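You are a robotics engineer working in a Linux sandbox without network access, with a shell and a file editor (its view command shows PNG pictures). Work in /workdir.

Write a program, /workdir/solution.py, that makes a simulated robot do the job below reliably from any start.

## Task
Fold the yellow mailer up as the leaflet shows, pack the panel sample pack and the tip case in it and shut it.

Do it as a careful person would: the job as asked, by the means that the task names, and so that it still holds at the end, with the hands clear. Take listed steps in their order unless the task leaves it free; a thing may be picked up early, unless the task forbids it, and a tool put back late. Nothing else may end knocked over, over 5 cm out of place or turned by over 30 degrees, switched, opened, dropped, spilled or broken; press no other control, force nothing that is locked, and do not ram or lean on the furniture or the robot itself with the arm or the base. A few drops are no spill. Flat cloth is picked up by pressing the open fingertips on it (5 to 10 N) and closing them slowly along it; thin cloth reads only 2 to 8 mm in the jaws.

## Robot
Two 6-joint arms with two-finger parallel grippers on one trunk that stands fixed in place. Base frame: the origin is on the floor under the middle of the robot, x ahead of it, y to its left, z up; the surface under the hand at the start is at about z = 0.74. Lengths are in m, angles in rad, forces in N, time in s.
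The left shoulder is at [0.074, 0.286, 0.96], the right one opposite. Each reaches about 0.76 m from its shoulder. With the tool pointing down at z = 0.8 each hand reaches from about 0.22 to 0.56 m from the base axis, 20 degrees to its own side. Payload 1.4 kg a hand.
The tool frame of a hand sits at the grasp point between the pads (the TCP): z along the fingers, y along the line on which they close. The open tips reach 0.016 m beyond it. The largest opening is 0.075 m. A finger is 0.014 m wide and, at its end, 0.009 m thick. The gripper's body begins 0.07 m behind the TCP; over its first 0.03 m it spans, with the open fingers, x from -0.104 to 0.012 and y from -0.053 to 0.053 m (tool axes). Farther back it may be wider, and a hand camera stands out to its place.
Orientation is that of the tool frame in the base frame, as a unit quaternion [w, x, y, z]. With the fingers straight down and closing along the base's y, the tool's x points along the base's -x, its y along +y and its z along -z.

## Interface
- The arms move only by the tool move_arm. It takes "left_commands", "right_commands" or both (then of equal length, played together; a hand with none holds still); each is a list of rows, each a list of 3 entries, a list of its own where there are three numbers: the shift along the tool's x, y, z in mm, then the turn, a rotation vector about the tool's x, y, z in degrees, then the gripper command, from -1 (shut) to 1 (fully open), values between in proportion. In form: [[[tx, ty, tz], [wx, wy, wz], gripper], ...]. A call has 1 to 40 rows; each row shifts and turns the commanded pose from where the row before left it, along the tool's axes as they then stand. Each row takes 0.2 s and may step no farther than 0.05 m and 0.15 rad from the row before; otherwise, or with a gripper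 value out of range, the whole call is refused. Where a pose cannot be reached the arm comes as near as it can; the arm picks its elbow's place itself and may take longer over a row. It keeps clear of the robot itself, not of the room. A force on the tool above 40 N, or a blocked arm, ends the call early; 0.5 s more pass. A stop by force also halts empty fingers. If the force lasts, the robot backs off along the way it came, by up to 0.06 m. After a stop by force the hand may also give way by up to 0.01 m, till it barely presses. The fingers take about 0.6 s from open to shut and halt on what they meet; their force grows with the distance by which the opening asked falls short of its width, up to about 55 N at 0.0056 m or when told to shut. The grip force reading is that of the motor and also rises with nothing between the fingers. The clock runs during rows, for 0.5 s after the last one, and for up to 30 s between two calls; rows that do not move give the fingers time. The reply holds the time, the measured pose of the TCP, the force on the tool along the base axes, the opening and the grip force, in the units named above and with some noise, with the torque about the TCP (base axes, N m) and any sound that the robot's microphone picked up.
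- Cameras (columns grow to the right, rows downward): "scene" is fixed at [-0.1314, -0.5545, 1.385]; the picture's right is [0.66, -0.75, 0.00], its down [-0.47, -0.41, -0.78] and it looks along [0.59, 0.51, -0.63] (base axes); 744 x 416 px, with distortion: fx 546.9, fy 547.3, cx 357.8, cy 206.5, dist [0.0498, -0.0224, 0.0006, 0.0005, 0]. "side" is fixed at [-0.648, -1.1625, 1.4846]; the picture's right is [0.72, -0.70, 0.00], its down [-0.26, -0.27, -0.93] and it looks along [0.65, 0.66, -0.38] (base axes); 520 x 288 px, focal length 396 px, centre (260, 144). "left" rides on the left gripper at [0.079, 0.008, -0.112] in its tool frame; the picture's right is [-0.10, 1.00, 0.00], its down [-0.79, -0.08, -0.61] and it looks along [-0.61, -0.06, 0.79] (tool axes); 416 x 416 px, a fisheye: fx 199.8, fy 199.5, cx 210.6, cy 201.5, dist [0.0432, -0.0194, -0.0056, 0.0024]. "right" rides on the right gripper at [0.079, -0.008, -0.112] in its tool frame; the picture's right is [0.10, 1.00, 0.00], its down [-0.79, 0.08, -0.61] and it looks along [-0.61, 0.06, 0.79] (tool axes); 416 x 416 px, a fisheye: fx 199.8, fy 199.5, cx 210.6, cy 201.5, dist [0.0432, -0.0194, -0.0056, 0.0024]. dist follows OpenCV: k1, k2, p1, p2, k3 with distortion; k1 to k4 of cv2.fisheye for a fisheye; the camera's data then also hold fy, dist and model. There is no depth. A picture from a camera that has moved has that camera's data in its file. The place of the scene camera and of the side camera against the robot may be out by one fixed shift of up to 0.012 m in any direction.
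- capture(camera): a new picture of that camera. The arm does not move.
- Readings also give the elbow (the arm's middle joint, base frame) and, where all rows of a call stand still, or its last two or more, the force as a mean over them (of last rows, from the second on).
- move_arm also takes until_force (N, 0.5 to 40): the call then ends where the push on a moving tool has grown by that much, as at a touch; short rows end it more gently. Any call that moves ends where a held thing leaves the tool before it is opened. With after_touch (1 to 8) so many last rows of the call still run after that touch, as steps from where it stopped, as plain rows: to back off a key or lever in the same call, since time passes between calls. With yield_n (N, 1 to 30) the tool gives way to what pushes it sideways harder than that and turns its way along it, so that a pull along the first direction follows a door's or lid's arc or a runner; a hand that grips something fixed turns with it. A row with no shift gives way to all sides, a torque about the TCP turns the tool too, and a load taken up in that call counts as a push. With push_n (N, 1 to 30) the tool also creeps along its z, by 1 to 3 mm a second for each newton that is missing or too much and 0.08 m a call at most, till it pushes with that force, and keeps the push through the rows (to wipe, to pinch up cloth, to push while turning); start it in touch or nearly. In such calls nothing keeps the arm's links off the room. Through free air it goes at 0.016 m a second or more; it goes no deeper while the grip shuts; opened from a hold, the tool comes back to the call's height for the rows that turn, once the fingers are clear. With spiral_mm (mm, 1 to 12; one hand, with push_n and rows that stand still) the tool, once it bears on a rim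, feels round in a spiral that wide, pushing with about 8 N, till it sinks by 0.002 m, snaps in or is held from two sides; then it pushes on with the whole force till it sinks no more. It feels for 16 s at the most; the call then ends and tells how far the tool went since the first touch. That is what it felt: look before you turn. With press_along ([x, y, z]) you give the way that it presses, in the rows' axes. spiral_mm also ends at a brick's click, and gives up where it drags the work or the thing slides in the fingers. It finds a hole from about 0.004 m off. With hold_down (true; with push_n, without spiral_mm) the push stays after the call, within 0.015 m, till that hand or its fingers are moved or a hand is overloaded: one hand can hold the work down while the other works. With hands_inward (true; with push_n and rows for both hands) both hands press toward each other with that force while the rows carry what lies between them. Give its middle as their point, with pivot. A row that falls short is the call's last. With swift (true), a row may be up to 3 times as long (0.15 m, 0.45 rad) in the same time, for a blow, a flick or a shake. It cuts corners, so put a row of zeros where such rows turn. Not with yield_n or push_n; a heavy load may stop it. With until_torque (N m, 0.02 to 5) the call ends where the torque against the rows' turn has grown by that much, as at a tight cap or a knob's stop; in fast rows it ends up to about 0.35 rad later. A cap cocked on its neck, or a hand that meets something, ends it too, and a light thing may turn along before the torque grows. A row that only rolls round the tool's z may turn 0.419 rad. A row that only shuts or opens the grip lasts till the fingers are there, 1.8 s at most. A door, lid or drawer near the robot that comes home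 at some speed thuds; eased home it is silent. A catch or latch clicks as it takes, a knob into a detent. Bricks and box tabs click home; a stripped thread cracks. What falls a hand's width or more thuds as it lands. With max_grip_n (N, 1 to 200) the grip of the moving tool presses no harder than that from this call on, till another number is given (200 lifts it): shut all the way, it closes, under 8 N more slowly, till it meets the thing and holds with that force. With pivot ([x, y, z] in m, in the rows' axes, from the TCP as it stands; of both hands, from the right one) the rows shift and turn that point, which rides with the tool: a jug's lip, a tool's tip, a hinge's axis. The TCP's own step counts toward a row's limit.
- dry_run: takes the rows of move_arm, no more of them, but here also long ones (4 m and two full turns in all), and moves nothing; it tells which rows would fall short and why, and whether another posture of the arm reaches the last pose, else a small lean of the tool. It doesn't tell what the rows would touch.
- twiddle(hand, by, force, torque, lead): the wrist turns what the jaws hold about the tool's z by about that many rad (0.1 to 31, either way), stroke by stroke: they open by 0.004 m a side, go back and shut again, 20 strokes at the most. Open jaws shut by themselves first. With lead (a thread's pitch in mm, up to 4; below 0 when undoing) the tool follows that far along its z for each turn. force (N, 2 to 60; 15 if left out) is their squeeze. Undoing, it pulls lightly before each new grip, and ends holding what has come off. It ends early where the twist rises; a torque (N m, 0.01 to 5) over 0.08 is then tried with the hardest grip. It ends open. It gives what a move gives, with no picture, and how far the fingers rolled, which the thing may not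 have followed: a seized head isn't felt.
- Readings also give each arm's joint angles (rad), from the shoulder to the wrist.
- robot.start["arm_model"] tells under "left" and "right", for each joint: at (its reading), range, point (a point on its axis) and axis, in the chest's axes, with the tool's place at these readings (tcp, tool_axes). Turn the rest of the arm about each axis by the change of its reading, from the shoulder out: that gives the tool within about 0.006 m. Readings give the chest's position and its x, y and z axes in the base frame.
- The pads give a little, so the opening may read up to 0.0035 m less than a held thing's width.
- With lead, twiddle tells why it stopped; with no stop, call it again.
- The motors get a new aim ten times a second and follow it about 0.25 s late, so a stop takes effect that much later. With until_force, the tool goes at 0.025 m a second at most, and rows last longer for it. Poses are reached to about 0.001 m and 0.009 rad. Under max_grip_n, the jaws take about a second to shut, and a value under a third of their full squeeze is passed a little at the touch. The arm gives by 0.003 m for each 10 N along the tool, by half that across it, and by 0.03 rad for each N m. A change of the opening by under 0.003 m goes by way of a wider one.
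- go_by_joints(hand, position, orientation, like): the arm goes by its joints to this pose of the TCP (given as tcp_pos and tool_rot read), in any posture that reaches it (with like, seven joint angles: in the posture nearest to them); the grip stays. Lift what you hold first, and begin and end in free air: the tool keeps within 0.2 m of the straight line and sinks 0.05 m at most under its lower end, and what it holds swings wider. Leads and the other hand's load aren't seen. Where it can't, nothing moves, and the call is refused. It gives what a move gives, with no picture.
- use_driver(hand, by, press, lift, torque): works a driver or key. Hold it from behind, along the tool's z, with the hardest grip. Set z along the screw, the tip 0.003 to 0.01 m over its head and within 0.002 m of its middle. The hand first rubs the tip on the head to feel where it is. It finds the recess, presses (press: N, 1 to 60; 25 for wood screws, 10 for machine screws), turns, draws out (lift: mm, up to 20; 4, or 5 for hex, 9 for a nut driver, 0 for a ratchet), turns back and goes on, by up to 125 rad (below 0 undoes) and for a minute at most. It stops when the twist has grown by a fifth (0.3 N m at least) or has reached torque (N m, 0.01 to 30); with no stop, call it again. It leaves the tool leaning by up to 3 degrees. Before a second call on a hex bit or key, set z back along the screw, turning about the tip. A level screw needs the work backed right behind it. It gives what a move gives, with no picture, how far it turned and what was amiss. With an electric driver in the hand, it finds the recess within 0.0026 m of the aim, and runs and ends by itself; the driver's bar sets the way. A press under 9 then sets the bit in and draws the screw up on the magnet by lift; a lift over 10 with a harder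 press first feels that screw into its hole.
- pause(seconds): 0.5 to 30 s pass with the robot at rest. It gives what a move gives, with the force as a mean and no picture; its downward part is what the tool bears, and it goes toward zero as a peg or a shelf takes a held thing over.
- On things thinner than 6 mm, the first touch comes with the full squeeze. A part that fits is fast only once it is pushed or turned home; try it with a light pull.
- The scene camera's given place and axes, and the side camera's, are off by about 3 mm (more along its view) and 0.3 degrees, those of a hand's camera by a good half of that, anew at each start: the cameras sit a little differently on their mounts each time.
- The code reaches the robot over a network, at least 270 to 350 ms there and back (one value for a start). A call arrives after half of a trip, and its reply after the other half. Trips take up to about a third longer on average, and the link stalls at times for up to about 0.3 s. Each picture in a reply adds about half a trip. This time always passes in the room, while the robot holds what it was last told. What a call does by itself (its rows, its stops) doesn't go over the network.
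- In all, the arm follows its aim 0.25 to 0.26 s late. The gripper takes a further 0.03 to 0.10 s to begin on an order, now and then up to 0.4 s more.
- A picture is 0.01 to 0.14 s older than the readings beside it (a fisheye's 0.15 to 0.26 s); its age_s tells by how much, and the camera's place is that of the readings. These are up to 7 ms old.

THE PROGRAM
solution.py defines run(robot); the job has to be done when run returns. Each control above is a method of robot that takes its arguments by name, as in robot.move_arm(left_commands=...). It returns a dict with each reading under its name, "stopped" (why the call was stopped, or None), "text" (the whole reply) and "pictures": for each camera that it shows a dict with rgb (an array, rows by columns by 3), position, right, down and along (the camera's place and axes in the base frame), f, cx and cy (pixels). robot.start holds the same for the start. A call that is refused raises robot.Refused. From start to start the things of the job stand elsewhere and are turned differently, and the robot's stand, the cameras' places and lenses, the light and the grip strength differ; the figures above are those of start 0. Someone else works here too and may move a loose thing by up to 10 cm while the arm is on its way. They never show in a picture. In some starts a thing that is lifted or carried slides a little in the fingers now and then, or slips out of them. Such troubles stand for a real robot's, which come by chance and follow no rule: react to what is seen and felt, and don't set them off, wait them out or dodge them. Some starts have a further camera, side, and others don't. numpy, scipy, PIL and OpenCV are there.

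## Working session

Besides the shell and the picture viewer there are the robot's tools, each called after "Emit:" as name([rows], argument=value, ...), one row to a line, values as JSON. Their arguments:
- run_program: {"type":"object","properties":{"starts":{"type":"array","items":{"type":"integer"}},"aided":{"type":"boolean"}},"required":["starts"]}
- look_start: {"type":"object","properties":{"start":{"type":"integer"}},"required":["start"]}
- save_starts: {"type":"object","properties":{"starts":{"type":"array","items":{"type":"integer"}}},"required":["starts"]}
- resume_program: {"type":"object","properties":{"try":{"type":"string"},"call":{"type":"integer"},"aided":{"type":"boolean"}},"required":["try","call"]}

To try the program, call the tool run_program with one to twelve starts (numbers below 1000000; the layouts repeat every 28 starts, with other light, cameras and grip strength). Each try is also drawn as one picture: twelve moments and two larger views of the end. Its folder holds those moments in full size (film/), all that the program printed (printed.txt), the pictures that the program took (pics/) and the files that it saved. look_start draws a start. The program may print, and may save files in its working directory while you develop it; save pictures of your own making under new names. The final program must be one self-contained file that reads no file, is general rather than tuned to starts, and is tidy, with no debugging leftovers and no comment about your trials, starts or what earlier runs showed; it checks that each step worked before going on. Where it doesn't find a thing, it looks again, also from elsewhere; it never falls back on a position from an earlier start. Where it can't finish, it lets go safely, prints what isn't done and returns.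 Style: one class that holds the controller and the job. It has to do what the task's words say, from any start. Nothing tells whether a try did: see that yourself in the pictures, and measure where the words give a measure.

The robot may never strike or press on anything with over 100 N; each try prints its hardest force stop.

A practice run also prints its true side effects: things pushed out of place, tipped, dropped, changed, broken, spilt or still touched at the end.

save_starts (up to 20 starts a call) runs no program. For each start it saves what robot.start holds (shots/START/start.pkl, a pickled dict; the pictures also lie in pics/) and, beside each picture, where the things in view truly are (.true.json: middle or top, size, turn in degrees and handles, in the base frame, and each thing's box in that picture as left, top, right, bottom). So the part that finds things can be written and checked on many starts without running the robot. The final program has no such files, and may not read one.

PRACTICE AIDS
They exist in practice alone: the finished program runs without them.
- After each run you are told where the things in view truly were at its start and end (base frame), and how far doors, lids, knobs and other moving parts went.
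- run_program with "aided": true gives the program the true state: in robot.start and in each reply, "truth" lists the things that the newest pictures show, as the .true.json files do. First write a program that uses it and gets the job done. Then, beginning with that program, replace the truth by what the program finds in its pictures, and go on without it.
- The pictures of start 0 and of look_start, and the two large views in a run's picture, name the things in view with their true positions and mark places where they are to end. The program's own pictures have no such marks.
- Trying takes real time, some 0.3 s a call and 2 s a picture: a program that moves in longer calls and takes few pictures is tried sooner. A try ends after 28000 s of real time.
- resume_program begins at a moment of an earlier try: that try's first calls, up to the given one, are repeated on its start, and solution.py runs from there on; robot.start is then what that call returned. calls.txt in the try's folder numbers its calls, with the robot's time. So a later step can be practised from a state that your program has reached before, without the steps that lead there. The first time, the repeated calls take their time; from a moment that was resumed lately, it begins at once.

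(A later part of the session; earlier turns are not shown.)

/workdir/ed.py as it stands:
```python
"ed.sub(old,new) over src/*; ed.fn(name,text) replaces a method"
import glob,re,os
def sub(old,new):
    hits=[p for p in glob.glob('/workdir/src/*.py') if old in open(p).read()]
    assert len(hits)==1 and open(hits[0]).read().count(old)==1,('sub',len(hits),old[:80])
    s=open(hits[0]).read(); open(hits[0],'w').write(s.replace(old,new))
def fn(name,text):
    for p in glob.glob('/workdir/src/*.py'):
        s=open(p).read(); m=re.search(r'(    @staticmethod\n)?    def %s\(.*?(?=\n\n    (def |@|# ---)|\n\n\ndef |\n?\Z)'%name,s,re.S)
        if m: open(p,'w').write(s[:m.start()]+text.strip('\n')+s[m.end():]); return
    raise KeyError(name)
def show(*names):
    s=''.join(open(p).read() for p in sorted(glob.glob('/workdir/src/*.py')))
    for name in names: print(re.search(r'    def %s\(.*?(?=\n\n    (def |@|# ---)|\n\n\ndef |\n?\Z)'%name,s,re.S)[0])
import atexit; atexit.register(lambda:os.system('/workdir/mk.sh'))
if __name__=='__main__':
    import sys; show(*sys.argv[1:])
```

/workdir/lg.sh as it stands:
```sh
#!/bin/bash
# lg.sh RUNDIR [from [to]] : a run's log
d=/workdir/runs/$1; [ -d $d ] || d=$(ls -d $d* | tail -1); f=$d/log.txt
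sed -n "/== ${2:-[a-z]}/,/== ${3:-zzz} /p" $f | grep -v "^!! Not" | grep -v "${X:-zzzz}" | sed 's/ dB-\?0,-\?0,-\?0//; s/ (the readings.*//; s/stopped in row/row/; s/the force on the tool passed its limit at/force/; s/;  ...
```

```bash
cd /workdir; ./lg.sh 088_start9 | head -70; ./lg.sh 088_start0 fm flbe
```

```text
== fm call 0 t 0 w 1
gauge [12.3  0.2 -3.4  0. ] box [ 303.7 -138.2  743.4 -108. ] {'sample pack': array([477. , 111.2]), 'tip case': array([647.4
== rfw call 47 t 106 w 113
down w58.9 g0 #59 -62,-113,0 ln0,-2 F0,0,24 
shut w39.4 g5 #61 -62,-120,0 ln-1,0 F-2,-2,24 
roll w12.9 g0 #63 -63,-102,7 ln1,12 F0,0,15 
lifted w20.2 g0 #67 -63,-76,76 ln1,13 F-3,1,-2 
== rfw2 call 68 t 157 w 150
down w59.0 g0 #77 -61,-113,-2 ln-1,-2 F0,-1,25 
shut w57.2 g7 #79 -61,-113,-2 ln-1,-2 F-1,-3,24 
roll w54.0 g0 #81 -62,-112,13 ln0,12 F-3,2,18 
roll w13.1 g1 #83 -63,-99,19 ln1,25 F2,5,15 dB-2,-5,1 
lifted w19.9 g0 #87 -65,-73,75 ln2,29 F0,1,-1 dB-2,-7,2 
== rfw3 call 88 t 192 w 187
  SHORT#94 right True row 3 (row 3: the arm would meet the robot's body; short by 0.005 m and 0.0 rad)
nudged w0.3 g45 #96 174,-7,4 ln-10,0 F4,-1,3 dB-21,5,-1 
== rfw4 call 99 t 215 w 217
down w59.0 g0 #110 -62,-113,-2 ln-1,-2 F1,-1,24 
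shut w57.2 g6 #112 -61,-114,-2 ln-1,-2 F-1,0,24 
roll w51.3 g0 #114 -62,-111,12 ln1,12 F0,2,18 
roll w0.1 g6 #116 -64,-101,18 ln2,26 F-1,4,8 dB-1,-7,2 
lifted w20.0 g0 #120 -62,-73,75 ln2,28 F-1,0,-3 dB-1,-7,2 
== rfw5 call 121 t 256 w 255
down w59.1 g0 #130 -62,-114,-2 ln-1,-2 F0,-3,24 
shut w57.2 g7 #132 -62,-113,-2 ln-1,-2 F-1,-1,23 
roll w41.1 g0 #134 -64,-108,11 ln1,12 F-3,2,18 
lifted w20.7 g0 #138 -60,-73,75 ln1,13 F0,0,-2 dB-1,-4,1 
== rfw6 call 139 t 289 w 289
  SHORT#144 right True row 6 (row 6: the arm would meet the robot's body; short by 0.004 m and 0.0 rad)
nudged w0.1 g45 #146 166,-5,0 ln-7,0 F4,-1,4 dB-53,12,-2 
== rfw7 call 149 t 311 w 312
down w59.1 g0 #159 -35,-114,-2 ln0,-2 F-1,0,25 
shut w56.8 g4 #161 -35,-113,-2 ln-1,-2 F0,0,24 
roll w55.5 g7 #163 -36,-111,12 ln0,12 F1,-3,20 F=14
roll w11.5 g0 #165 -38,-102,22 ln2,27 F2,1,5 dB-0,-8,2 F=3
lifted w19.9 g0 #169 -37,-74,76 ln3,28 F0,0,-2 dB-1,-9,2 
== rfw8 call 170 t 352 w 352
down w63.1 g0 #178 -36,-118,-1 ln0,-2 F0,0,16 
shut w49.8 g7 #180 -35,-119,-2 ln0,-2 F1,-2,17 
roll w49.9 g8 #182 -35,-112,12 ln0,12 F-4,-1,19 F=15
roll w13.7 g0 #184 -37,-104,20 ln2,27 F-3,6,11 dB-2,-9,2 F=2
lifted w20.2 g0 #188 -37,-77,75 ln2,28 F-1,0,-1 dB-3,-12,3 
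== rfw9 call 189 t 386 w 387
down w58.6 g0 #199 -60,-113,-4 ln-1,-3 F0,-5,25 
shut w57.5 g3 #201 -61,-113,-4 ln-1,-3 F-2,-4,23 
roll w57.2 g8 #203 -61,-111,12 ln0,12 F1,-2,20 F=18
roll w55.7 g7 #205 -62,-107,29 ln1,28 F-2,3,18 F=35
roll w50.9 g3 #207 -63,-100,44 ln3,44 F-1,5,13 F=19
lifted w20.1 g0 #211 -68,-70,75 ln4,44 F0,0,-2 dB-1,-7,1 
  SHORT#213 right True row 4 (row 4: joint 4 at its end; short by 0.009 m and 0.0 rad)
  SHORT#214 right True row 1 (row 1: joint 4 at its end; short by 0.026 m and 0.105 rad)
== end call 215 t 430 w 430 rss 255
== fm call 0 t 0 w 1
gauge [ 4.8  0.3 -3.   0.3] box [ 327.2 -103.3  743.   137.7] {'sample pack': array([484.7,  53.2]), 'tip case': array([ 591.
== rfw call 47 t 103 w 106
down w58.8 g0 #59 -34,-114,-5 ln-1,-2 F-3,-1,22 
shut w54.5 g5 #61 -34,-114,-4 ln-1,-2 F-3,-1,25 
roll w32.9 g0 #63 -33,-101,7 ln-1,11 F-2,8,24 
lifted w20.3 g0 #67 -33,-70,75 ln0,13 F0,0,-2 
== rfw2 call 68 t 150 w 144
down w59.2 g0 #79 -34,-114,-5 ln0,-2 F-2,3,23 
shut w57.3 g4 #81 -34,-113,-5 ln-1,-3 F-5,0,24 
roll w57.0 g8 #83 -35,-111,12 ln0,13 F-4,1,25 F=15
  STOP#84 row 6 (right hand): force 40 N
!! row 6 (right hand): force 40 N
== rfw3 call 90 t 191 w 187
down w58.5 g0 #99 -33,-114,-5 ln-1,-2 F-2,1,24 F=6
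shut w56.5 g5 #101 -33,-114,-5 ln-1,-3 F-2,3,24 
roll w55.3 g6 #103 -33,-111,12 ln-1,13 F-3,1,25 F=21
roll w54.8 g4 #105 -33,-106,28 ln-1,28 F-3,6,23 F=36
  STOP#106 row 6 (right hand): the held thing left the tool
roll w42.3 g0 #107 -33,-97,42 ln0,43 F1,0,1 F=18
lifted w19.8 g0 #111 -32,-64,74 ln0,43 F0,-1,-3 
== rfw4 call 112 t 232 w 234
down w59.7 g0 #121 -34,-116,-3 ln0,-2 F-1,1,17 F=14
shut w54.5 g3 #123 -34,-114,-3 ln0,-3 F-2,2,16 
roll w53.2 g6 #125 -34,-109,11 ln0,12 F-4,2,27 F=28
roll w53.2 g6 #127 -34,-103,26 ln0,27 F-4,7,22 F=44
roll w50.5 g4 #129 -34,-95,41 ln1,43 F-4,11,17 F=60
lifted w70.0 g0 #133 -33,-65,74 ln1,43 F-1,0,-2 dB0,-5,-1 F=31
== rfw5 call 134 t 268 w 272
down w55.9 g0 #142 -35,-110,-3 ln0,-2 F-1,0,16 
shut w48.2 g5 #144 -34,-108,-4 ln-1,-3 F-1,4,17 F=33
roll w32.8 g6 #146 -33,-96,6 ln-1,11 F-4,4,26 F=68
lifted w49.5 g0 #150 -34,-70,76 ln0,13 F-1,1,-2 dB-1,8,-0 F=38
== fbw call 151 t 294 w 303
stage sample pack 33 [ 260. -480.] #151 
picked w42.8 g27 #157 -12,-217,7 ln7,22 F1,-2,2 
down w42.8 g27 #163 -210,329,8 ln13,-20 F1,-1,1 
stage tip case 43 [ 350. -480.] #166 
picked w27.0 g27 #172 -218,-153,6 ln12,11 F-1,-1,3 
  SHORT#174 right True row 39 (row 39: joint 4 at its end; short by 0.02 m and 0.122 rad)
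!! the right arm fell short.
down w26.6 g26 #181 -218,-154,11 ln12,12 F3,6,2 
== fbw2 call 186 t 385 w 380
stage tip case 37 [ 365. -480.] #186 
picked w27.2 g27 #192 -215,-155,5 ln11,11 F2,3,2 
down w26.6 g26 #198 -283,254,8 ln16,1 F3,2,2 
astride w3.7 g6 #209 51,-48,25 ln0,-1 F-1,2,7 dB0,8,0 F=87
front w2.7 g20 #213 51,-44,23 ln-1,-2 F-1,1,6 dB1,12,0 
placed w2.7 g20 #217 47,-54,22 ln1,-3 F-5,-5,19 dB-5,0,-0 
room book -6 [ 349. -112.  743.  266.] #217 dB-5,0,-0 
pinned w0.0 g41 #225 -58,97,2 ln-41,19 F-6,-3,17 
swing106 w2.9 g21 #227 53,67,129 ln0,13 F0,-9,9 dB3,58,3 tilt89 B=89 F=14
swing112 w2.9 g21 #229 52,79,128 ln0,13 F0,-7,13 dB2,64,3 tilt95 B=95 F=8
left w2.8 g20 #233 52,90,127 ln0,10 F-2,-1,10 dB2,71,3 tilt102 B=102 F=-1
swing128 w2.7 g20 #235 50,127,112 ln0,8 F1,-5,5 dB1,91,3 tilt124 B=124 F=-27
swing134 w2.7 g20 #237 51,142,99 ln1,7 F2,-5,6 dB1,101,1 tilt135 B=135 F=-38
swing140 w2.7 g20 #239 51,147,94 ln1,8 F-2,4,12 dB1,103,1 tilt139 B=138 o+=-3 F=-41
swing144 w2.7 g20 #241 51,153,90 ln1,7 F2,-2,13 dB1,107,1 tilt144 lid=5 F=-47
swing148 w2.7 g20 #243 50,163,84 ln1,6 F-1,4,15 dB2,113,1 tilt153 B=140 lid=13 F=-58 be+=-3
swing92 w2.7 g20 #247 49,42,128 ln1,-34 F-3,4,-1 dB-0,67,-0 tilt77 B=76 lid=0 F=-21 be+=0
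swing55 w2.7 g20 #250 48,-13,94 ln1,-27 F0,0,2 dB-1,38,-0 tilt43 B=71 o+=0 F=20
swing30 w2.7 g20 #252 49,-43,75 ln2,-13 F0,-3,3 dB-2,8,1 tilt29 F=48
swing6 w2.7 g19 #254 49,-54,32 ln2,-3 F1,-3,3 dB-2,1,1 tilt5 F=82
placed w2.7 g19 #256 51,-57,32 ln2,-3 F2,-3,3 dB-1,-3,2 tilt5 
placed w2.7 g20 #259 51,-57,30 ln2,-2 F-1,-2,2 dB-2,-4,1 tilt4 F=85
room front 22 [ 362. -148.  743.  275.] #259 dB-2,-4,1 tilt4 
 end #262 F=45
== ffw call 262 t 538 w 591
room front 21 [ 371. -147.  743.  279.] #262 
pinned w0.0 g42 #273 -62,22,1 ln-30,-8 F-8,-4,24 
over w0.0 g42 #279 54,-25,25 ln31,3 F4,-1,9 fe+=-28 fe-=-28 F=146
 end #284 fe+=-13 fe-=-13 F=69
== ffw2 call 284 t 598 w 649
room front 23 [ 374. -147.  743.  278.] #284 
pinned w0.0 g41 #297 -61,22,1 ln-30,-9 F-11,-5,27 
over w0.0 g43 #303 54,-20,22 ln31,1 F3,0,8 fe+=-55 fe-=-55 F=154
   see#306 watch  fe+-4/-31 fe--25/-31 
   see#308 watch wrong0.01  fe+-3/-31 
 end #308 fe+=-31 fe-=-31 F=92
== flbe call 308 t 651 w 697
```

```bash
cd /workdir; sed -n '/def lever_front/,/def crease_back/p' old/src_1740/f_zfold.py; sed -n '/def touch_down/,/def press_down/p' old/src_1740/e_move.py; ls runs | grep -c .; for r in runs/085_*; do echo $r; ./lg.sh $(basename $r) rfw fbw | grep "^down\|^shut\|^roll\|^lifted\|STOP" | cut -c1-70 | head -16; done
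```

```text
    def lever_front(self, side, x, facing, roll):
        """Pin the floor with one finger, catch the front wall's edge with the other and roll the hand."""
        out, up = 58.4 * polar(self.angle("front"))
        opening, outer = out + (1 if up < 4 else 5), 1 if facing == 0 else -1
        pose = lambda gap, z: self.at((x, -54 - out - gap, z), facing, (0, -2), outer * opening / 2)
        self.park(-side)
        self.approach(side, pose(4, 50 + up), opening)
        near = pose(opening - out + .6, 8)
        self.move(side, near)
        self.settle(side, near)
        self.touch_down(side, 24 if up < 4 else 16)
        self.note("down", side, outer * opening / 2)
        self.stay(side, 7, 0, push_n=24 if up < 4 else 18, max_grip_n=6)
        self.note("shut", side, outer * opening / 2)
        held, rolled = self.width(side), 0
        pivot = frame(place=(0, -outer * (held / 2 + 9), TIP))
        while rolled < roll and self.width(side) > max(held - 12, 15):
            rows = [(self.command[side] @ pivot @ frame(turn((np.radians(-outer * k * roll / 15), 0, 0))) @ inverse(pivot), 0) for k in range(1, 6)]
            self.play(side, rows, push_n=18, max_grip_n=12, press_along=self.downward(side))
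            self.note("roll", side, outer * held / 2)
            rolled += roll / 3
        start, width, (_, back, lift) = self.command[side], self.width(side), (inverse(self.box()) @ self.true_pose(side))[:3, :3]
        self.play(side, [(start @ frame(place=lift * (8 + 6 * k) + back * min(4 + 4 * k, 10)), min(75, width + 4 * k)) for k in range(6)], max_grip_n=200)
        self.rise(side, 75)
        self.note("lifted", side)
        self.watch(side, {"front": (.55 * (self.angle("front") + rolled) - 2, 10)}, 7)

    def crease_back(self, side=1):
    def touch_down(self, side, force):
        """From just above the card, come down on it softly and then press."""
        self.push(side, 7, 4)
        self.push(side, 4, force)

    def press_down(self, side, force=12):
140
runs/085_start0
down w58.8 g0 #57 -33,-114,-3 ln-1,-2 F-2,1,22 
shut w56.5 g4 #59 -33,-113,-3 ln-1,-2 F-2,-2,23 
roll w55.3 g9 #61 -33,-111,15 ln-1,15 F-3,5,30 F=18
  STOP#62 row 4 (right hand): the held thing left the tool
roll w14.0 g0 #64 -33,-107,27 ln0,33 F1,5,5 dB2,-9,0 F=3
lifted w34.5 g0 #67 -32,-73,75 ln1,33 F0,0,-1 dB2,-9,0 
down w60.4 g0 #76 -34,-115,-3 ln-1,-3 F-1,5,16 
shut w56.1 g7 #78 -34,-114,-3 ln-1,-3 F-2,-1,17 
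roll w55.4 g13 #80 -33,-109,12 ln-1,14 F-4,6,30 F=20
roll w54.4 g7 #82 -33,-103,33 ln-1,32 F-4,10,26 F=38
  STOP#83 row 5 (right hand): force 40 N
down w61.9 g0 #98 -34,-118,-2 ln-1,-2 F-4,-3,17 F=14
shut w54.3 g9 #100 -33,-115,-2 ln-1,-2 F-4,-2,16 
roll w53.8 g8 #102 -33,-108,13 ln-1,15 F-4,5,31 F=31
roll w52.5 g10 #104 -33,-101,31 ln-1,32 F-4,9,26 F=50
roll w23.8 g0 #106 -35,-93,42 ln1,50 F-1,0,3 dB1,-5,-0 F=24
runs/085_start1
down w58.6 g0 #57 -63,-114,1 ln-1,-2 F0,2,25 
shut w41.6 g4 #59 -64,-121,1 ln-1,0 F0,0,23 
roll w0.4 g23 #61 -64,-97,7 ln0,13 F0,7,18 
lifted w20.2 g0 #64 -61,-75,77 ln0,15 F0,0,-2 
down w62.9 g0 #74 -62,-118,0 ln0,-2 F1,2,17 
shut w50.9 g6 #76 -62,-118,-1 ln0,-3 F-1,-1,16 
roll w25.5 g0 #78 -62,-104,11 ln0,13 F0,5,21 
lifted w46.0 g0 #81 -58,-77,76 ln0,16 F0,-1,-2 
down w62.8 g0 #91 -35,-119,0 ln0,-2 F2,1,15 
shut w54.0 g4 #93 -34,-118,0 ln-1,-2 F-1,-1,16 
roll w53.2 g9 #95 -31,-113,15 ln-1,14 F-3,1,27 F=16
  STOP#96 row 5 (right hand): force 40 N
down w63.0 g0 #110 -35,-118,0 ln0,-2 F2,1,10 F=7
shut w55.0 g4 #112 -35,-117,0 ln0,-3 F-3,0,11 
roll w53.0 g12 #114 -33,-111,15 ln-1,14 F-1,1,27 F=23
roll w52.6 g8 #116 -35,-105,33 ln0,32 F-1,6,22 F=41
runs/085_start11
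down w58.9 g0 #57 -33,-112,-4 ln0,-2 F0,1,22 
shut w57.8 g4 #59 -33,-112,-3 ln0,-2 F0,0,22 
roll w57.2 g10 #61 -33,-110,16 ln-1,16 F-4,0,21 F=18
roll w53.1 g6 #63 -33,-104,36 ln-1,34 F1,5,18 F=37
roll w49.9 g9 #65 -33,-91,50 ln-3,53 F2,7,17 F=56
lifted w69.7 g0 #68 -32,-62,73 ln-1,50 F1,0,-2 dB2,6,-1 F=25
down w57.6 g0 #76 -33,-111,-2 ln0,-2 F-4,-1,17 
shut w52.8 g4 #78 -32,-110,-4 ln-1,-2 F1,1,19 
roll w50.5 g14 #80 -32,-106,14 ln-1,15 F-1,2,23 F=44
roll w47.4 g8 #82 -32,-100,31 ln-1,33 F-2,6,18 F=63
roll w44.5 g8 #84 -34,-87,45 ln-2,52 F1,7,15 F=84
lifted w64.4 g0 #87 -32,-62,76 ln-1,49 F-1,1,-3 F=43
runs/085_start13
down w59.0 g0 #53 -34,-114,-3 ln-1,-2 F0,0,24 
shut w57.9 g9 #55 -33,-113,-4 ln-1,-2 F-3,-2,22 
roll w56.8 g14 #57 -34,-111,15 ln-1,15 F-1,0,24 F=18
roll w42.0 g0 #59 -36,-101,31 ln-2,33 F0,6,15 F=12
lifted w62.1 g0 #62 -36,-68,75 ln-2,32 F0,-1,-1 
down w60.9 g0 #70 -34,-115,-3 ln-1,-2 F1,2,17 
shut w56.2 g8 #72 -34,-115,-3 ln0,-2 F0,2,18 
roll w55.4 g12 #74 -34,-110,15 ln-1,15 F0,1,24 F=29
roll w51.4 g9 #76 -34,-104,33 ln-2,33 F-3,5,19 F=49
roll w49.9 g8 #78 -35,-92,47 ln-3,51 F1,6,17 F=67
lifted w70.3 g0 #81 -34,-63,73 ln-3,49 F1,0,-2 F=33
runs/085_start17
down w58.9 g0 #46 -32,-114,-2 ln-1,-2 F-3,-1,26 
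shut w57.6 g3 #48 -34,-114,-2 ln-1,-2 F-3,-1,25 
roll w56.7 g9 #50 -34,-111,16 ln-1,15 F-4,-1,21 F=17
roll w54.4 g7 #52 -34,-106,36 ln-2,33 F-4,7,16 F=36
roll w49.6 g9 #54 -35,-94,51 ln-4,52 F-3,10,13 F=54
lifted w69.1 g0 #57 -38,-65,74 ln-2,51 F-3,2,-3 F=23
down w56.7 g0 #66 -35,-111,-1 ln-1,-2 F-2,-2,20 
shut w53.0 g9 #68 -34,-111,-1 ln-1,-2 F-2,-2,20 
roll w51.9 g11 #70 -34,-108,15 ln-1,15 F-2,1,21 F=41
roll w48.0 g10 #72 -34,-102,33 ln-3,33 F-3,3,17 F=60
roll w45.8 g8 #74 -35,-90,47 ln-5,51 F-1,8,15 F=79
lifted w65.4 g0 #77 -38,-65,75 ln-1,51 F0,1,-2 F=40
runs/085_start19
down w58.7 g0 #55 64,-114,-4 ln-1,-2 F-1,0,24 
shut w57.1 g3 #57 63,-114,-3 ln-1,-2 F-1,0,23 
roll w57.0 g8 #59 63,-111,11 ln-2,11 F0,-3,21 F=13
roll w55.6 g10 #61 62,-107,28 ln-2,26 F-4,3,19 F=30
roll w45.0 g0 #63 62,-100,39 ln-3,41 F0,3,14 F=16
lifted w65.6 g0 #66 63,-68,75 ln-3,40 F-1,0,-3 
down w61.6 g0 #74 62,-116,-2 ln0,-2 F2,0,17 
shut w55.2 g3 #76 63,-115,-3 ln-1,-2 F-2,1,19 
roll w54.5 g7 #78 63,-110,10 ln-1,11 F0,0,21 F=29
roll w53.0 g8 #80 62,-107,25 ln-2,26 F-1,2,20 F=45
roll w49.6 g10 #82 62,-100,40 ln-3,41 F1,4,17 F=61
lifted w69.6 g0 #85 62,-70,75 ln-2,40 F-1,1,-1 F=29
runs/085_start2
  STOP#81 row 3 (right hand): force 48 N
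  STOP#92 row 3 (right hand): force 44 N
  STOP#104 row 3 (right hand): force 47 N
  STOP#115 row 3 (right hand): force 45 N
  STOP#126 row 3 (right hand): force 43 N
  STOP#137 row 3 (right hand): force 45 N
runs/085_start21
down w59.0 g0 #53 -33,-114,2 ln-1,-2 F-3,1,24 
shut w53.3 g4 #55 -33,-115,1 ln-1,-2 F-2,0,24 
roll w53.2 g9 #57 -33,-110,11 ln-2,7 F-3,1,29 F=10
roll w53.3 g9 #59 -33,-110,23 ln-2,18 F-4,3,26 F=20
  STOP#60 row 5 (right hand): force 42 N
down w59.7 g0 #75 -34,-115,1 ln-1,-2 F-3,-1,26 F=6
  STOP#76 row 1 (right hand): force 40 N
down w58.4 g0 #90 -34,-114,0 ln0,-3 F-4,1,26 
shut w55.7 g7 #92 -34,-114,0 ln-1,-3 F-4,1,25 
roll w55.1 g12 #94 -33,-109,9 ln-1,7 F-4,2,30 F=16
roll w55.2 g11 #96 -34,-107,21 ln-2,17 F-4,4,26 F=27
roll w51.0 g8 #98 -34,-104,33 ln-3,28 F0,3,8 F=38
lifted w71.3 g0 #101 -30,-66,74 ln-2,28 F0,0,-3 F=15
down w62.7 g0 #111 -35,-118,1 ln0,-2 F-1,1,17 
shut w54.9 g6 #113 -35,-114,0 ln0,-3 F-2,3,15 
roll w54.8 g12 #115 -35,-110,10 ln-1,7 F-5,1,29 F=24
runs/085_start23
down w58.7 g0 #56 34,-113,-2 ln1,-2 F1,-3,24 
shut w57.3 g6 #58 33,-113,-2 ln1,-2 F2,-2,24 
roll w56.4 g8 #60 34,-110,16 ln1,15 F1,0,24 F=18
roll w44.2 g0 #62 36,-102,32 ln2,32 F1,6,13 F=7
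lifted w63.9 g0 #65 36,-71,76 ln1,33 F0,0,-3 dB-0,-3,-0 
down w60.7 g0 #73 35,-114,-2 ln0,-2 F2,-1,18 
shut w56.7 g10 #75 35,-113,-2 ln0,-2 F0,-1,18 
roll w54.9 g11 #77 35,-111,16 ln1,15 F1,1,23 F=24
roll w51.8 g9 #79 36,-105,34 ln2,33 F0,5,18 F=42
roll w42.5 g0 #81 37,-95,48 ln4,51 F-2,2,8 dB-1,-3,0 F=18
lifted w62.2 g0 #84 36,-66,75 ln2,51 F0,0,-2 dB-1,-4,0 
runs/085_start24
down w59.0 g0 #53 -34,-113,-4 ln-1,-2 F0,0,26 
shut w57.2 g8 #55 -35,-113,-3 ln0,-2 F-2,0,24 
roll w56.9 g12 #57 -35,-111,15 ln-1,15 F1,0,22 F=18
roll w45.5 g0 #59 -36,-103,32 ln-1,33 F-2,6,16 F=12
roll w0.2 g28 #61 -40,-94,32 ln-1,52 F-5,5,2 dB-2,-13,1 
lifted w19.8 g0 #64 -36,-66,74 ln-1,51 F-3,0,-2 dB-2,-13,1 
down w56.7 g0 #72 -35,-112,-2 ln-1,-2 F2,-2,15 F=8
shut w53.4 g6 #74 -35,-113,-2 ln-1,-2 F0,-2,16 
roll w53.4 g9 #76 -34,-110,15 ln-1,15 F-1,-1,22 F=25
roll w52.2 g8 #78 -36,-104,33 ln-2,34 F0,2,20 F=44
roll w50.0 g8 #80 -38,-92,48 ln-2,52 F-4,8,13 F=60
lifted w70.1 g0 #83 -38,-68,75 ln-1,51 F2,-1,-2 F=28
runs/085_start4
down w58.9 g0 #55 37,-114,-6 ln-1,-2 F-2,-2,23 
shut w56.9 g6 #57 36,-113,-6 ln-1,-3 F-1,-2,24 
roll w55.2 g10 #59 35,-112,4 ln-1,7 F-1,-4,20 F=10 B=3
roll w55.0 g9 #61 35,-110,15 ln0,17 F-1,-2,19 F=20
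roll w54.5 g9 #63 35,-107,26 ln0,28 F-5,4,20 F=31
lifted w74.9 g0 #66 34,-70,74 ln1,28 F0,0,-2 F=10 B=-0
down w62.9 g0 #74 36,-116,-5 ln0,-3 F-1,1,17 
shut w57.1 g4 #76 37,-114,-5 ln0,-3 F-1,-1,18 
roll w55.8 g10 #78 36,-111,3 ln-1,6 F0,-3,20 F=20 B=3
roll w55.2 g7 #80 36,-109,14 ln0,17 F-3,0,20 F=31
roll w53.7 g8 #82 34,-107,26 ln0,27 F0,0,19 F=42
lifted w73.8 g0 #85 33,-74,76 ln1,28 F0,0,-1 F=18 B=-0
down w59.7 g0 #95 36,-113,-5 ln0,-3 F-1,-2,17 
shut w54.8 g9 #97 35,-113,-5 ln-1,-3 F-1,0,20 
roll w53.8 g10 #99 36,-109,4 ln-1,7 F1,-3,21 F=28 B=3
roll w52.6 g10 #101 35,-107,14 ln0,17 F-2,-1,19 F=39
runs/085_start9
down w59.0 g0 #56 -61,-114,-3 ln-1,-2 F-2,0,24 
shut w57.2 g6 #58 -61,-114,-2 ln-1,-2 F-1,-1,24 
roll w54.8 g10 #60 -62,-113,14 ln0,14 F-1,-1,21 F=16
roll w52.4 g9 #62 -63,-107,34 ln2,33 F0,2,18 F=35
roll w45.4 g0 #64 -65,-97,49 ln4,51 F-1,6,10 dB-2,-4,1 F=17
lifted w65.3 g0 #67 -68,-70,75 ln6,51 F1,-1,-1 dB-3,-7,1 
down w57.3 g0 #76 -62,-111,-1 ln0,-2 F-1,-1,18 
shut w56.9 g4 #78 -61,-111,-2 ln-1,-2 F1,-2,18 
roll w54.2 g10 #80 -62,-110,12 ln0,11 F-1,-1,21 F=31
roll w52.4 g8 #82 -64,-108,27 ln2,26 F-2,3,19 F=47
roll w49.4 g9 #84 -64,-101,41 ln2,41 F0,6,18 F=63
lifted w69.8 g0 #87 -67,-71,76 ln4,41 F1,-1,-2 F=30
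```

```bash
cd /workdir; ./lg.sh 088_start0 flbe
```

```text
== flbe call 308 t 651 w 697
   see#311 watch wrong0.02  fe+-3/-31 
upright front w2.3 g55 #315 39,-55,25 ln27,-7 F0,2,1 F=84
   see#316 watch wrong0.04  fe+-3/-31 F74/84 
   see#318 watch wrong0.04  fe+-3/-31 F74/83 
placed w2.3 g55 #319 39,-56,25 ln27,-6 F-1,0,2 
room ears 9 [ 346. -207.  743.  248.] #319 
   see#321 watch wrong0.03  fe+-3/-30 F74/83 
back ear- w0.0 g41 #324 -110,26,27 ln-45,-28 F0,6,-3 dB1,-2,1 tilt2 be-=56 B=90 F=86
   see#329 watch wrong0.02  be-42/28 fe+-3/-30 F76/84 
   see#331 watch  fe+-3/-30 
back ear- w0.0 g42 #334 -55,33,27 ln-45,-25 F-4,-5,2 be-=149 B=80
   see#339 watch wrong0.01  fe+-3/-30 
 end #339 be-=87
== flfe call 339 t 720 w 777
   see#341 watch wrong0.03  fe+-3/-30 
front ear- w0.0 g42 #344 -58,-31,26 ln-43,16 F-3,-6,2 dB3,8,-1 B=78 fe-=160 F=83
   see#349 watch  fe+-3/-30 
 end #349 fe-=93
== frbe call 349 t 745 w 807
   see#352 watch wrong0.02  fe+-4/-30 
   see#355 watch wrong0.01  fe+-4/-30 
upright front w2.1 g55 #361 -39,-57,22 ln-27,-7 F3,4,-1 
   see#362 watch  fe+-4/-30 
   see#364 watch wrong0.01  fe+-4/-30 
placed w2.1 g55 #365 -40,-56,23 ln-27,-6 F0,0,2 
room ears 7 [408. -11. 743. 257.] #365 
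back ear+ w0.0 g39 #370 108,26,27 ln45,-28 F1,3,-2 dB-1,-3,-0 B=91 F=85 be+=61
back ear+ w0.0 g40 #380 55,32,23 ln45,-25 F3,-2,1 dB-3,1,-1 B=83 be+=148
   see#385 watch wrong0.03  fe+-2/-30 
 end #385 dB-3,-0,-1 be+=86
== frfe call 385 t 818 w 895
   see#387 watch wrong0.03  fe+-2/-30 
front ear+ w0.0 g39 #390 52,-30,25 ln44,17 F2,-1,0 dB-5,6,0 B=81
== frfe2 call 395 t 842 w 923
front ear+ w0.0 g39 #400 55,-33,23 ln43,17 F2,-2,1 dB-3,3,1 fe+=158
 end #405 fe+=92
== rrw call 405 t 867 w 954
placed w2.1 g55 #409 -40,-56,25 ln-27,-6 F0,1,1 dB-3,-0,0 F=83
room roll 20 [453. -70. 743. 257.] #409 dB-3,-0,0 
ear w1.5 g55 #418 -85,28,37 ln0,-33 F-3,-5,1 be-=90
trim w1.5 g55 #424 -86,25,32 ln-1,-38 F-2,-4,8 B=84
under w0.0 g39 #429 195,-7,14 ln44,-39 F2,-1,3 dB-2,2,0 tilt11 be-=88 o-=10
back down w1.5 g55 #434 -85,25,33 ln-1,-38 F-2,-6,8 dB-1,1,0 tilt3 be-=90 B=88 o-=2 t+=7 i+=6 o+=13
raised w0.0 g39 #436 141,-7,84 ln44,-38 F2,1,-4 B=85 o+=54
upright w59.9 g0 #438 91,-6,86 ln36,-37 F2,-2,2 dB-3,-0,-3 o+=89 be+=89
over w41.9 g1 #441 85,-2,49 ln23,-35 F0,1,2 dB-5,-2,-4 be-=92 t+=84 i+=9
wrapped w31.9 g1 #444 86,-3,19 ln0,-34 F2,-2,2 dB-5,-2,-4 fe+=90 t+=97 i+=56 F=86
pinched w8.6 g55 #447 85,-1,17 ln-1,-35 F-6,5,2 dB-1,-1,-3 t+=70 i+=110
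  #458 heard: click, click
seated w0.1 g38 #461 83,-7,62 ln-1,-34 F3,-7,18 be-=90 t+=90 i+=90
== rlw call 463 t 964 w 1081
wall w8.2 g55 #469 84,-9,34 ln0,-33 F-1,1,0 
placed w8.1 g55 #476 88,-9,34 ln0,-33 F0,-1,0 dB1,-3,-0 be-=87
room roll 16 [ 400. -233.  743.  248.] #476 dB1,-3,-0 
under w0.2 g42 #481 -190,-14,13 ln-45,-38 F0,-4,3 dB5,-0,-1 tilt10 
back down w8.1 g55 #486 85,-7,32 ln0,-33 F1,0,4 o-=15 t-=8 i-=7
raised w0.2 g43 #488 -136,-13,83 ln-44,-38 F-1,1,-2 o-=59
upright w60.4 g0 #490 -87,-12,87 ln-37,-36 F-3,-5,2 be-=90 o-=90
over w42.5 g0 #493 -83,-8,50 ln-23,-35 F-2,-4,2 dB3,2,-1 t-=82
wrapped w30.0 g1 #496 -83,-10,19 ln0,-34 F-4,-2,2 dB2,3,-1 t-=98 i-=53 fe-=90
  STOP#497 row 12 (left hand): the held thing left the tool
pinched w8.5 g38 #499 -82,-7,19 ln-1,-33 F5,6,0 dB3,3,-0 t-=69 i-=111
   see#505 watch wrong0.01  t-78/70 i-102/109 
   see#507 watch wrong0.01  t-79/70 i-102/108 
seated w0.0 g42 #515 -85,-8,64 ln0,-34 F0,-3,17 i-=107
eased w10.9 g6 #523 -84,-5,22 ln0,-34 F-3,-4,8 dB-3,-2,-1 
seated w0.4 g38 #532 -83,-10,60 ln0,-33 F-3,-11,19 dB-3,-2,-1 be-=92 o-=54 t-=49 i-=71 fe-=94
   see#534 watch wrong0.07 [(597, 0.188), (648, 0.074), (533, 0.124)] o-86/53 t-127/50 i-120/67 
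  STOP#535 row 8 (left hand): force 48 N
!! row 8 (left hand): force 48 N
   see#537 watch wrong0.06 [(539, 0.055), (535, 0.055)] o-86/41 t-127/56 i-120/59 
   see#541 watch wrong0.02  i-120/59 
   see#544 achieve  i-120/59 
== rlw2 call 544 t 1118 w 1292
room roll 16 [ 402. -235.  743.  248.] #544 be-=82 o-=41 t-=56 i-=59
   see#546 watch wrong0.01  i-121/59 
wall w8.5 g55 #552 85,-7,35 ln0,-33 F-2,2,0 
   see#554 watch wrong0.05  o-79/41 t-125/56 i-120/59 
seated w0.0 g42 #562 -82,-8,63 ln0,-33 F1,-4,17 be-=92 o-=44 t-=53 i-=70
   see#564 watch wrong0.07 [(620, 0.178), (670, 0.07), (573, 0.103)] o-79/44 t-126/53 i-126/65 
  STOP#565 row 8 (left hand): force 45 N
!! row 8 (left hand): force 45 N
   see#567 watch wrong0.05 [(563, 0.054), (557, 0.055)] o-82/30 t-126/56 i-128/65 
   see#574 achieve  i-128/64 
== rlw3 call 574 t 1178 w 1358
room roll 13 [ 400. -236.  743.  248.] #574 be-=87 B=90 o-=30 t+=87 t-=56 i-=64
wall w8.6 g55 #581 85,-6,35 ln0,-33 F-1,2,0 i+=93
   see#583 watch wrong0.06 [(758, 0.064), (753, 0.064)] o-83/30 t-121/56 i-132/64 
seated w0.2 g43 #591 -84,-8,55 ln0,-34 F-2,-6,17 be-=90 o-=28 t-=59 i-=70
   see#593 watch wrong0.10 [(617, 0.236), (683, 0.102), (574, 0.131)] o-83/30 t-128/58 i-130/66 
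eased w3.1 g5 #599 -84,-7,18 ln0,-33 F-3,-4,7 dB-1,-3,-1 o-=19 t-=79 i-=102 fe-=90 F=91
seated w0.1 g42 #608 -77,2,37 ln-1,-36 F-1,-4,11 dB-3,-3,-1 be-=99 o-=23 i-=96 fe-=99
   see#610 watch wrong0.12 [(584, 0.223), (619, 0.132), (567, 0.242), (621, 0.122)] be-87/97 o-83/20 t-126/78 i-126/96 
eased w2.8 g9 #616 -86,-7,21 ln1,-33 F-2,-2,9 be-=88 o-=7 t-=75 fe-=88
seated w0.0 g42 #624 -77,5,40 ln-2,-37 F0,-1,8 dB-3,-1,-3 o-=24 t-=56 i-=64 fe-=97
   see#626 watch wrong0.12 [(596, 0.233), (647, 0.121), (623, 0.135)] o-83/23 t-126/53 i-126/62 fe-94/88 
eased w2.9 g18 #632 -93,-9,18 ln2,-33 F0,0,15 dB-6,-2,-2 o-=-0 t-=45 i-=117 fe-=88
seated w0.0 g43 #639 -78,0,33 ln-1,-35 F3,5,6 dB-10,-4,-1 o-=11 t-=54 i-=66 fe-=94
   see#641 watch wrong0.22 [(650, 0.223), (585, 0.164), (646, 0.223), (586, 0.155)] o-93/11 t-76/54 i-104/66 fe-95/88 
!! the mailer does not look as it should.
   see#643 watch wrong0.16 [(531, 0.16), (526, 0.16)] i-104/66 fe-95/88 
   see#647 watch wrong0.05 [(592, 0.052), (587, 0.052), (566, 0.052)] fe-94/88 
   see#650 achieve  i-105/66 
== rlw4 call 650 t 1323 w 1551
wall w8.5 g55 #657 83,-7,36 ln0,-33 F2,-3,2 fe-=88
placed w8.5 g55 #660 88,-7,35 ln0,-33 F1,-2,1 
room roll 21 [ 384. -251.  743.  239.] #660 
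   see#662 watch wrong0.06 [(520, 0.065), (513, 0.069)] t-70/54 i-105/66 
upright w60.4 g0 #668 -88,-10,84 ln-36,-37 F-1,-5,0 
over w41.7 g0 #671 -87,-9,48 ln-23,-34 F-2,-3,2 be-=90 o-=20 t-=66 i-=79 fe-=93
wrapped w31.7 g0 #674 -84,-9,20 ln-1,-33 F0,0,2 o-=12 t-=77 i-=96
pinched w2.4 g55 #677 -85,-8,12 ln0,-33 F-2,-1,0 be-=88 o-=10 t-=80 i-=102 fe-=90
   see#683 watch  t-24/56 i-99/68 
 end #683 dB-2,-3,-0 o-=16 t-=56 i-=68
   see#685 watch wrong0.01  i-96/68 
== end call 690 t 1406 w 1662 rss 250
```

```bash
cd /workdir; for f in runs/0[6-8]*/log.txt runs/0[5-8]*/printed.txt; do if grep -q "^seated" $f; then echo $f; grep -h "^pinched.*w[5-9]\.\|^pinched.*w1[0-9]\|^seated\|^eased\|click" $f | cut -c1-100 | head -14; fi; done 2>/dev/null | head -120
```

```text
runs/079_start24/log.txt
pinched w8.5 g44 #572 86,-4,18 ln-1,-34 F-1,2,0 dB0,5,0 o+=90 t+=68 i+=112
seated w0.0 g39 #584 85,-8,64 ln-1,-33 F3,-9,20 t+=76 i+=85 w+=7
runs/082_start0/log.txt
pinched w9.1 g55 #399 81,-1,19 ln-1,-35 F-5,3,5 dB-3,-0,-5 t+=70 i+=109
seated w0.2 g39 #412 83,-6,65 ln-1,-34 F2,-6,22 
pinched w8.7 g55 #455 -85,-7,17 ln1,-34 F4,1,9 t-=69 i-=111
  #465 heard: click, click
seated w0.0 g41 #467 -83,-7,60 ln0,-34 F-3,-6,21 t-=91 i-=89
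  #490 heard: click, click
runs/082_start19/log.txt
pinched w9.3 g54 #377 81,-1,18 ln-1,-35 F-6,4,2 dB-4,-1,-5 t+=70 i+=108
seated w0.0 g39 #391 86,-8,64 ln-1,-34 F4,-8,20 dB1,4,1 be-=92
pinched w8.6 g54 #436 -85,-1,22 ln0,-35 F1,-2,10 t+=68 t-=70 i-=111
  #438 heard: click, click
seated w0.0 g43 #450 -84,-7,60 ln0,-33 F1,-8,21 i+=113 t-=93 i-=87
runs/083_start12/log.txt
pinched w8.5 g58 #417 85,-10,14 ln-1,-33 F-2,3,-1 dB-0,5,-1 t+=73 i+=107
  #431 heard: click, click
seated w0.1 g43 #433 83,-8,64 ln0,-33 F2,-7,20 be+=90 be-=85 t+=94 i+=86 fe-=87
pinched w8.7 g60 #476 -84,-8,20 ln0,-34 F0,0,2 dB1,3,-1 t-=79 i-=101
  #481 heard: click, click
seated w0.0 g46 #493 -85,-9,63 ln0,-34 F-2,-4,16 t-=86 i-=93
pinched w5.0 g10 #577 58,64,101 ln66,6 F1,-3,2 dB-3,1,0 lid=0 w+=172
runs/083_start24/log.txt
pinched w8.5 g50 #385 87,-6,18 ln-2,-34 F-2,3,0 dB1,-0,-3 t+=70 i+=110
  #398 heard: click, click
seated w0.0 g38 #400 83,-7,60 ln0,-33 F0,-9,21 dB4,6,2 t+=94 i+=86 be-=85
pinched w8.7 g48 #441 -83,-7,15 ln0,-33 F-2,-1,0 dB3,2,0 t-=77 i-=103 be-=90
  #456 heard: click, click
seated w0.3 g38 #458 -85,-9,60 ln0,-34 F-3,-6,19 t-=92 i-=89
runs/085_start0/log.txt
pinched w8.4 g55 #464 84,-3,20 ln-1,-35 F-2,2,1 dB-2,3,-3 t+=70 i+=110
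  #475 heard: click, click
seated w0.0 g39 #477 83,-7,62 ln0,-33 F1,-6,18 dB-3,-1,-0 t+=90 i+=91
  #515 heard: click, click
pinched w8.4 g55 #517 -82,-7,20 ln0,-33 F1,2,0 dB2,4,-1 be-=90 t-=81 i-=99
seated w0.0 g43 #532 -82,-7,60 ln0,-34 F-4,-10,14 dB-3,-2,-1 t-=89 i-=91
runs/085_start21/log.txt
pinched w8.6 g51 #548 85,2,22 ln-2,-36 F-3,2,-1 dB2,-1,-4 i+=110 t+=70
  #550 heard: click, click
seated w0.2 g39 #561 82,-6,65 ln0,-33 F1,-7,14 dB-1,-3,-0 i+=86 t+=94 B=87
pinched w9.0 g50 #600 -80,-6,18 ln-1,-34 F5,2,0 dB5,2,-0 t-=80 i-=100
  #602 heard: click, click
seated w0.0 g38 #614 -82,-6,62 ln0,-34 F-1,-4,20 t-=94 i-=87
runs/085_start9/log.txt
pinched w8.7 g59 #420 84,-3,17 ln-1,-34 F-4,2,6 dB-1,-1,-3 t+=70 i+=110
  #431 heard: click, click
seated w0.1 g45 #433 81,-7,62 ln0,-33 F1,-8,20 dB-3,-2,0 t+=94 i+=87
pinched w8.4 g59 #473 -83,-5,19 ln0,-34 F3,1,2 i-=111 t-=69
  #484 heard: click, click
seated w0.0 g45 #486 -83,-7,61 ln0,-33 F-6,-6,18 dB-2,-3,0 i-=88 t-=92
runs/088_start0/log.txt
pinched w8.6 g55 #447 85,-1,17 ln-1,-35 F-6,5,2 dB-1,-1,-3 t+=70 i+=110
  #458 heard: click, click
seated w0.1 g38 #461 83,-7,62 ln-1,-34 F3,-7,18 be-=90 t+=90 i+=90
pinched w8.5 g38 #499 -82,-7,19 ln-1,-33 F5,6,0 dB3,3,-0 t-=69 i-=111
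seated w0.0 g42 #515 -85,-8,64 ln0,-34 F0,-3,17 i-=107
eased w10.9 g6 #523 -84,-5,22 ln0,-34 F-3,-4,8 dB-3,-2,-1 
seated w0.4 g38 #532 -83,-10,60 ln0,-33 F-3,-11,19 dB-3,-2,-1 be-=92 o-=54 t-=49 i-=71 fe-=94
seated w0.0 g42 #562 -82,-8,63 ln0,-33 F1,-4,17 be-=92 o-=44 t-=53 i-=70
seated w0.2 g43 #591 -84,-8,55 ln0,-34 F-2,-6,17 be-=90 o-=28 t-=59 i-=70
eased w3.1 g5 #599 -84,-7,18 ln0,-33 F-3,-4,7 dB-1,-3,-1 o-=19 t-=79 i-=102 fe-=90 F=91
seated w0.1 g42 #608 -77,2,37 ln-1,-36 F-1,-4,11 dB-3,-3,-1 be-=99 o-=23 i-=96 fe-=99
eased w2.8 g9 #616 -86,-7,21 ln1,-33 F-2,-2,9 be-=88 o-=7 t-=75 fe-=88
seated w0.0 g42 #624 -77,5,40 ln-2,-37 F0,-1,8 dB-3,-1,-3 o-=24 t-=56 i-=64 fe-=97
eased w2.9 g18 #632 -93,-9,18 ln2,-33 F0,0,15 dB-6,-2,-2 o-=-0 t-=45 i-=117 fe-=88
runs/059_start24/printed.txt
  #400 heard: click, click
seated w0 g38 #403 tip[-83  -6  71] ln[  0 -33] F[ 1  0 -3] t-=82 i-=97
```

```bash
cd /workdir; python3 ed.py match loose_creases fit snap make_shot; grep -n "    def " src/d_cam.py
```

```text
    def match(self, shot, touched=()):
        """Update the state from a picture, also where the box has moved or touched creases stand otherwise than expected.

        Gives the share of the card's outline that stays unexplained.
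        """
        prior, results = (self.state, self.cov), []

        def attempt(place, shift, yaw, angles):
            self.state, self.cov = prior[0].copy(), prior[1].copy()
            self.state[BOX] = place
            self.box_may_have_moved(min(shift, 8), min(yaw, 4))
            for name, angle in angles.items():
                self.expect(name, angle, 6)
            start, information = self.state.copy(), np.linalg.inv(self.cov)
            found = self.fit(shot)
            change = self.state - start
            change[SHOT] = 0
            surprise = change @ information @ change
            handicap = shift / 5 + np.abs(start - prior[0])[FOLD:].sum() / 5 + surprise / 2 + 60 * (found <= .5)
            results.append((self.agreement(shot, self.state) - handicap, self.misfit(shot), surprise < 12 and found > .55, self.state, self.cov))

        held = any(grip[0] not in ITEMS for grip in self.holding.values())
        for shift, yaw in ((0, 0), (24, 10), (130, 40))[:3 - held]:
            self.state = prior[0]
            place = self.search(shot, shift, yaw)[0][BOX] if shift else prior[0][BOX]
            attempt(place, shift, yaw, {})
            angles = {}
            for name in touched:
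                angle = self.scan(shot, name, prior[0][FOLD + INDEX[name]])
                if angle is not None:
                    self.state = self.state.copy()
                    angles[name] = self.state[FOLD + INDEX[name]] = angle
            if angles:
                attempt(place, shift, yaw, angles)
            _, wrong, sound, self.state, self.cov = max(results, key=lambda result: result[0])
            if wrong < (.02 if sound else .04 * (shift > 0)):
                break
        self.why = [(round(r[0]), round(float(r[1]), 3)) for r in results]
        return wrong
    def loose_creases(self):
        """The creases that no finished side wall holds."""
        held = [name + END[side] for side in self.locked for name in ("front ear", "back ear", "outer", "top", "inner")]
        return [name for name in list(PANELS)[1:] if name not in held + ["front", "back"] * len(self.locked)]
    def fit(self, shot, start=None):
        """Update the state from the card's edges in a picture. Gives the share of edges found."""
        for index, spread in zip(range(SHOT.start, SHOT.stop), SHOT_SPREAD):
            self.loosen(index, spread, 0)
        prior = np.linalg.inv(self.cov)
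        state, information, found = (self.state if start is None else start).copy(), prior, 0.0
        state[SHOT] = 0
        twists = self.twists(shot, state)
        for widest in (20, 14, 10, 7, 5, 3, 3):
            owners, flat, pixels, normals = self.seen_edges(shot, state, state[SHOT])
            if len(owners) < 12:
                return 0.0
            jacobian = self.slopes(shot, state, twists, owners, flat, normals)
            reach = np.clip(2 + 3 * np.sqrt(((jacobian @ self.cov) * jacobian).sum(1)), 3, widest)
            offsets, drop = self.edge_strength(shot, pixels, normals, widest)
            weighted = np.minimum(drop, .3 + .3 * drop) * np.maximum(1 - .6 * (offsets / reach[:, None]) ** 2, 0)
            weighted[np.abs(offsets) > reach[:, None]] = 0
            best = np.clip(weighted.argmax(1), 2, len(offsets) - 3)[:, None] + np.arange(-2, 3)
            near = np.maximum(np.take_along_axis(drop, best, 1), 0) ** 3 + 1e-9
            miss, strong = (near * offsets[best]).sum(1) / near.sum(1), weighted.max(1) > .1
            change = np.zeros(len(state))
            for _ in range(5):
                weights = strong / (1 + ((miss - jacobian @ change) / np.maximum(.7, reach / 4)) ** 2) / 1.5 ** 2
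                information = prior + (jacobian.T * weights) @ jacobian
                change = np.linalg.solve(information, jacobian.T @ (weights * miss) + prior @ (self.state - state))
            state += change
            found = np.mean(strong & (np.abs(miss - jacobian @ change) < 1.2))
        if found > .5:
            cov = np.linalg.inv(information)
            self.state, self.cov, shot["error"] = state, (cov + cov.T) / 2, state[SHOT].copy()
        return found
    def snap(self, side):
        return self.make_shot(side, self.robot.capture(camera=HAND[side])["pictures"][HAND[side]])
    def make_shot(self, side, picture):
        """A hand camera's picture with all that is needed to measure in it."""
        joints = self.joints(side)
        axes = Rotation.from_matrix(np.c_[picture["right"], picture["down"], picture["along"]]).as_matrix()
        self.mounts[side].append(inverse(self.forward(side, joints)) @ frame(axes, np.array(picture["position"]) * 1000))
        rgb = picture["rgb"].astype("f4")
        shot = {"side": side, "joints": joints, "torques": self.weight_torques(side, joints), "rgb": rgb,
                "lens": picture, "mount": self.mount(side), "error": np.zeros(6)}
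        shot["hidden"] = self.robot_mask(shot)
        chroma = np.minimum(rgb[..., 0], rgb[..., 1]) - rgb[..., 2]
        shot["card"] = (chroma > .3 * rgb.max(2) + 6) & (rgb[..., 0] > rgb[..., 1])
        plain = ~ndimage.binary_fill_holes((rgb.min(2) < .45 * rgb.max(2)) | (rgb.max(2) < 45) & ~shot["hidden"] | shot["card"])
        shot["evidence"] = np.where(shot["hidden"], 0, np.where(shot["card"], 1, -1 * plain)).astype("f4")
        shot["yellow"] = cv2.GaussianBlur(chroma, (0, 0), .6) / (np.median(chroma[shot["card"]]) if shot["card"].any() else 100)
        return shot
4:    def snap(self, side):
7:    def make_shot(self, side, picture):
23:    def mount(self, side):
27:    def camera(self, shot, state=None, error=None):
36:    def project(shot, points):
46:    def lookup(image, pixels):
51:    def hand_parts(side, opening):
53:        def slabs(*levels):
66:    def robot_mask(self, shot):
91:    def seen_edges(self, shot, state, error=None):
114:    def edge_strength(self, shot, pixels, normals, reach):
122:    def silhouette(self, shot, state):
132:    def search(self, shot, shift, yaw):
143:    def refine(score, places, step):
152:    def view(self, shot, state, error=None):
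156:    def twists(self, shot, state):
166:    def slopes(self, shot, state, twists, owners, flat, normals):
179:    def fit(self, shot, start=None):
211:    def outline(self, shot, state):
220:    def agreement(self, shot, state):
226:    def misfit(self, shot):
235:    def scan(self, shot, name, expected):
243:    def match(self, shot, touched=()):
250:        def attempt(place, shift, yaw, angles):
283:    def loose_creases(self):
```

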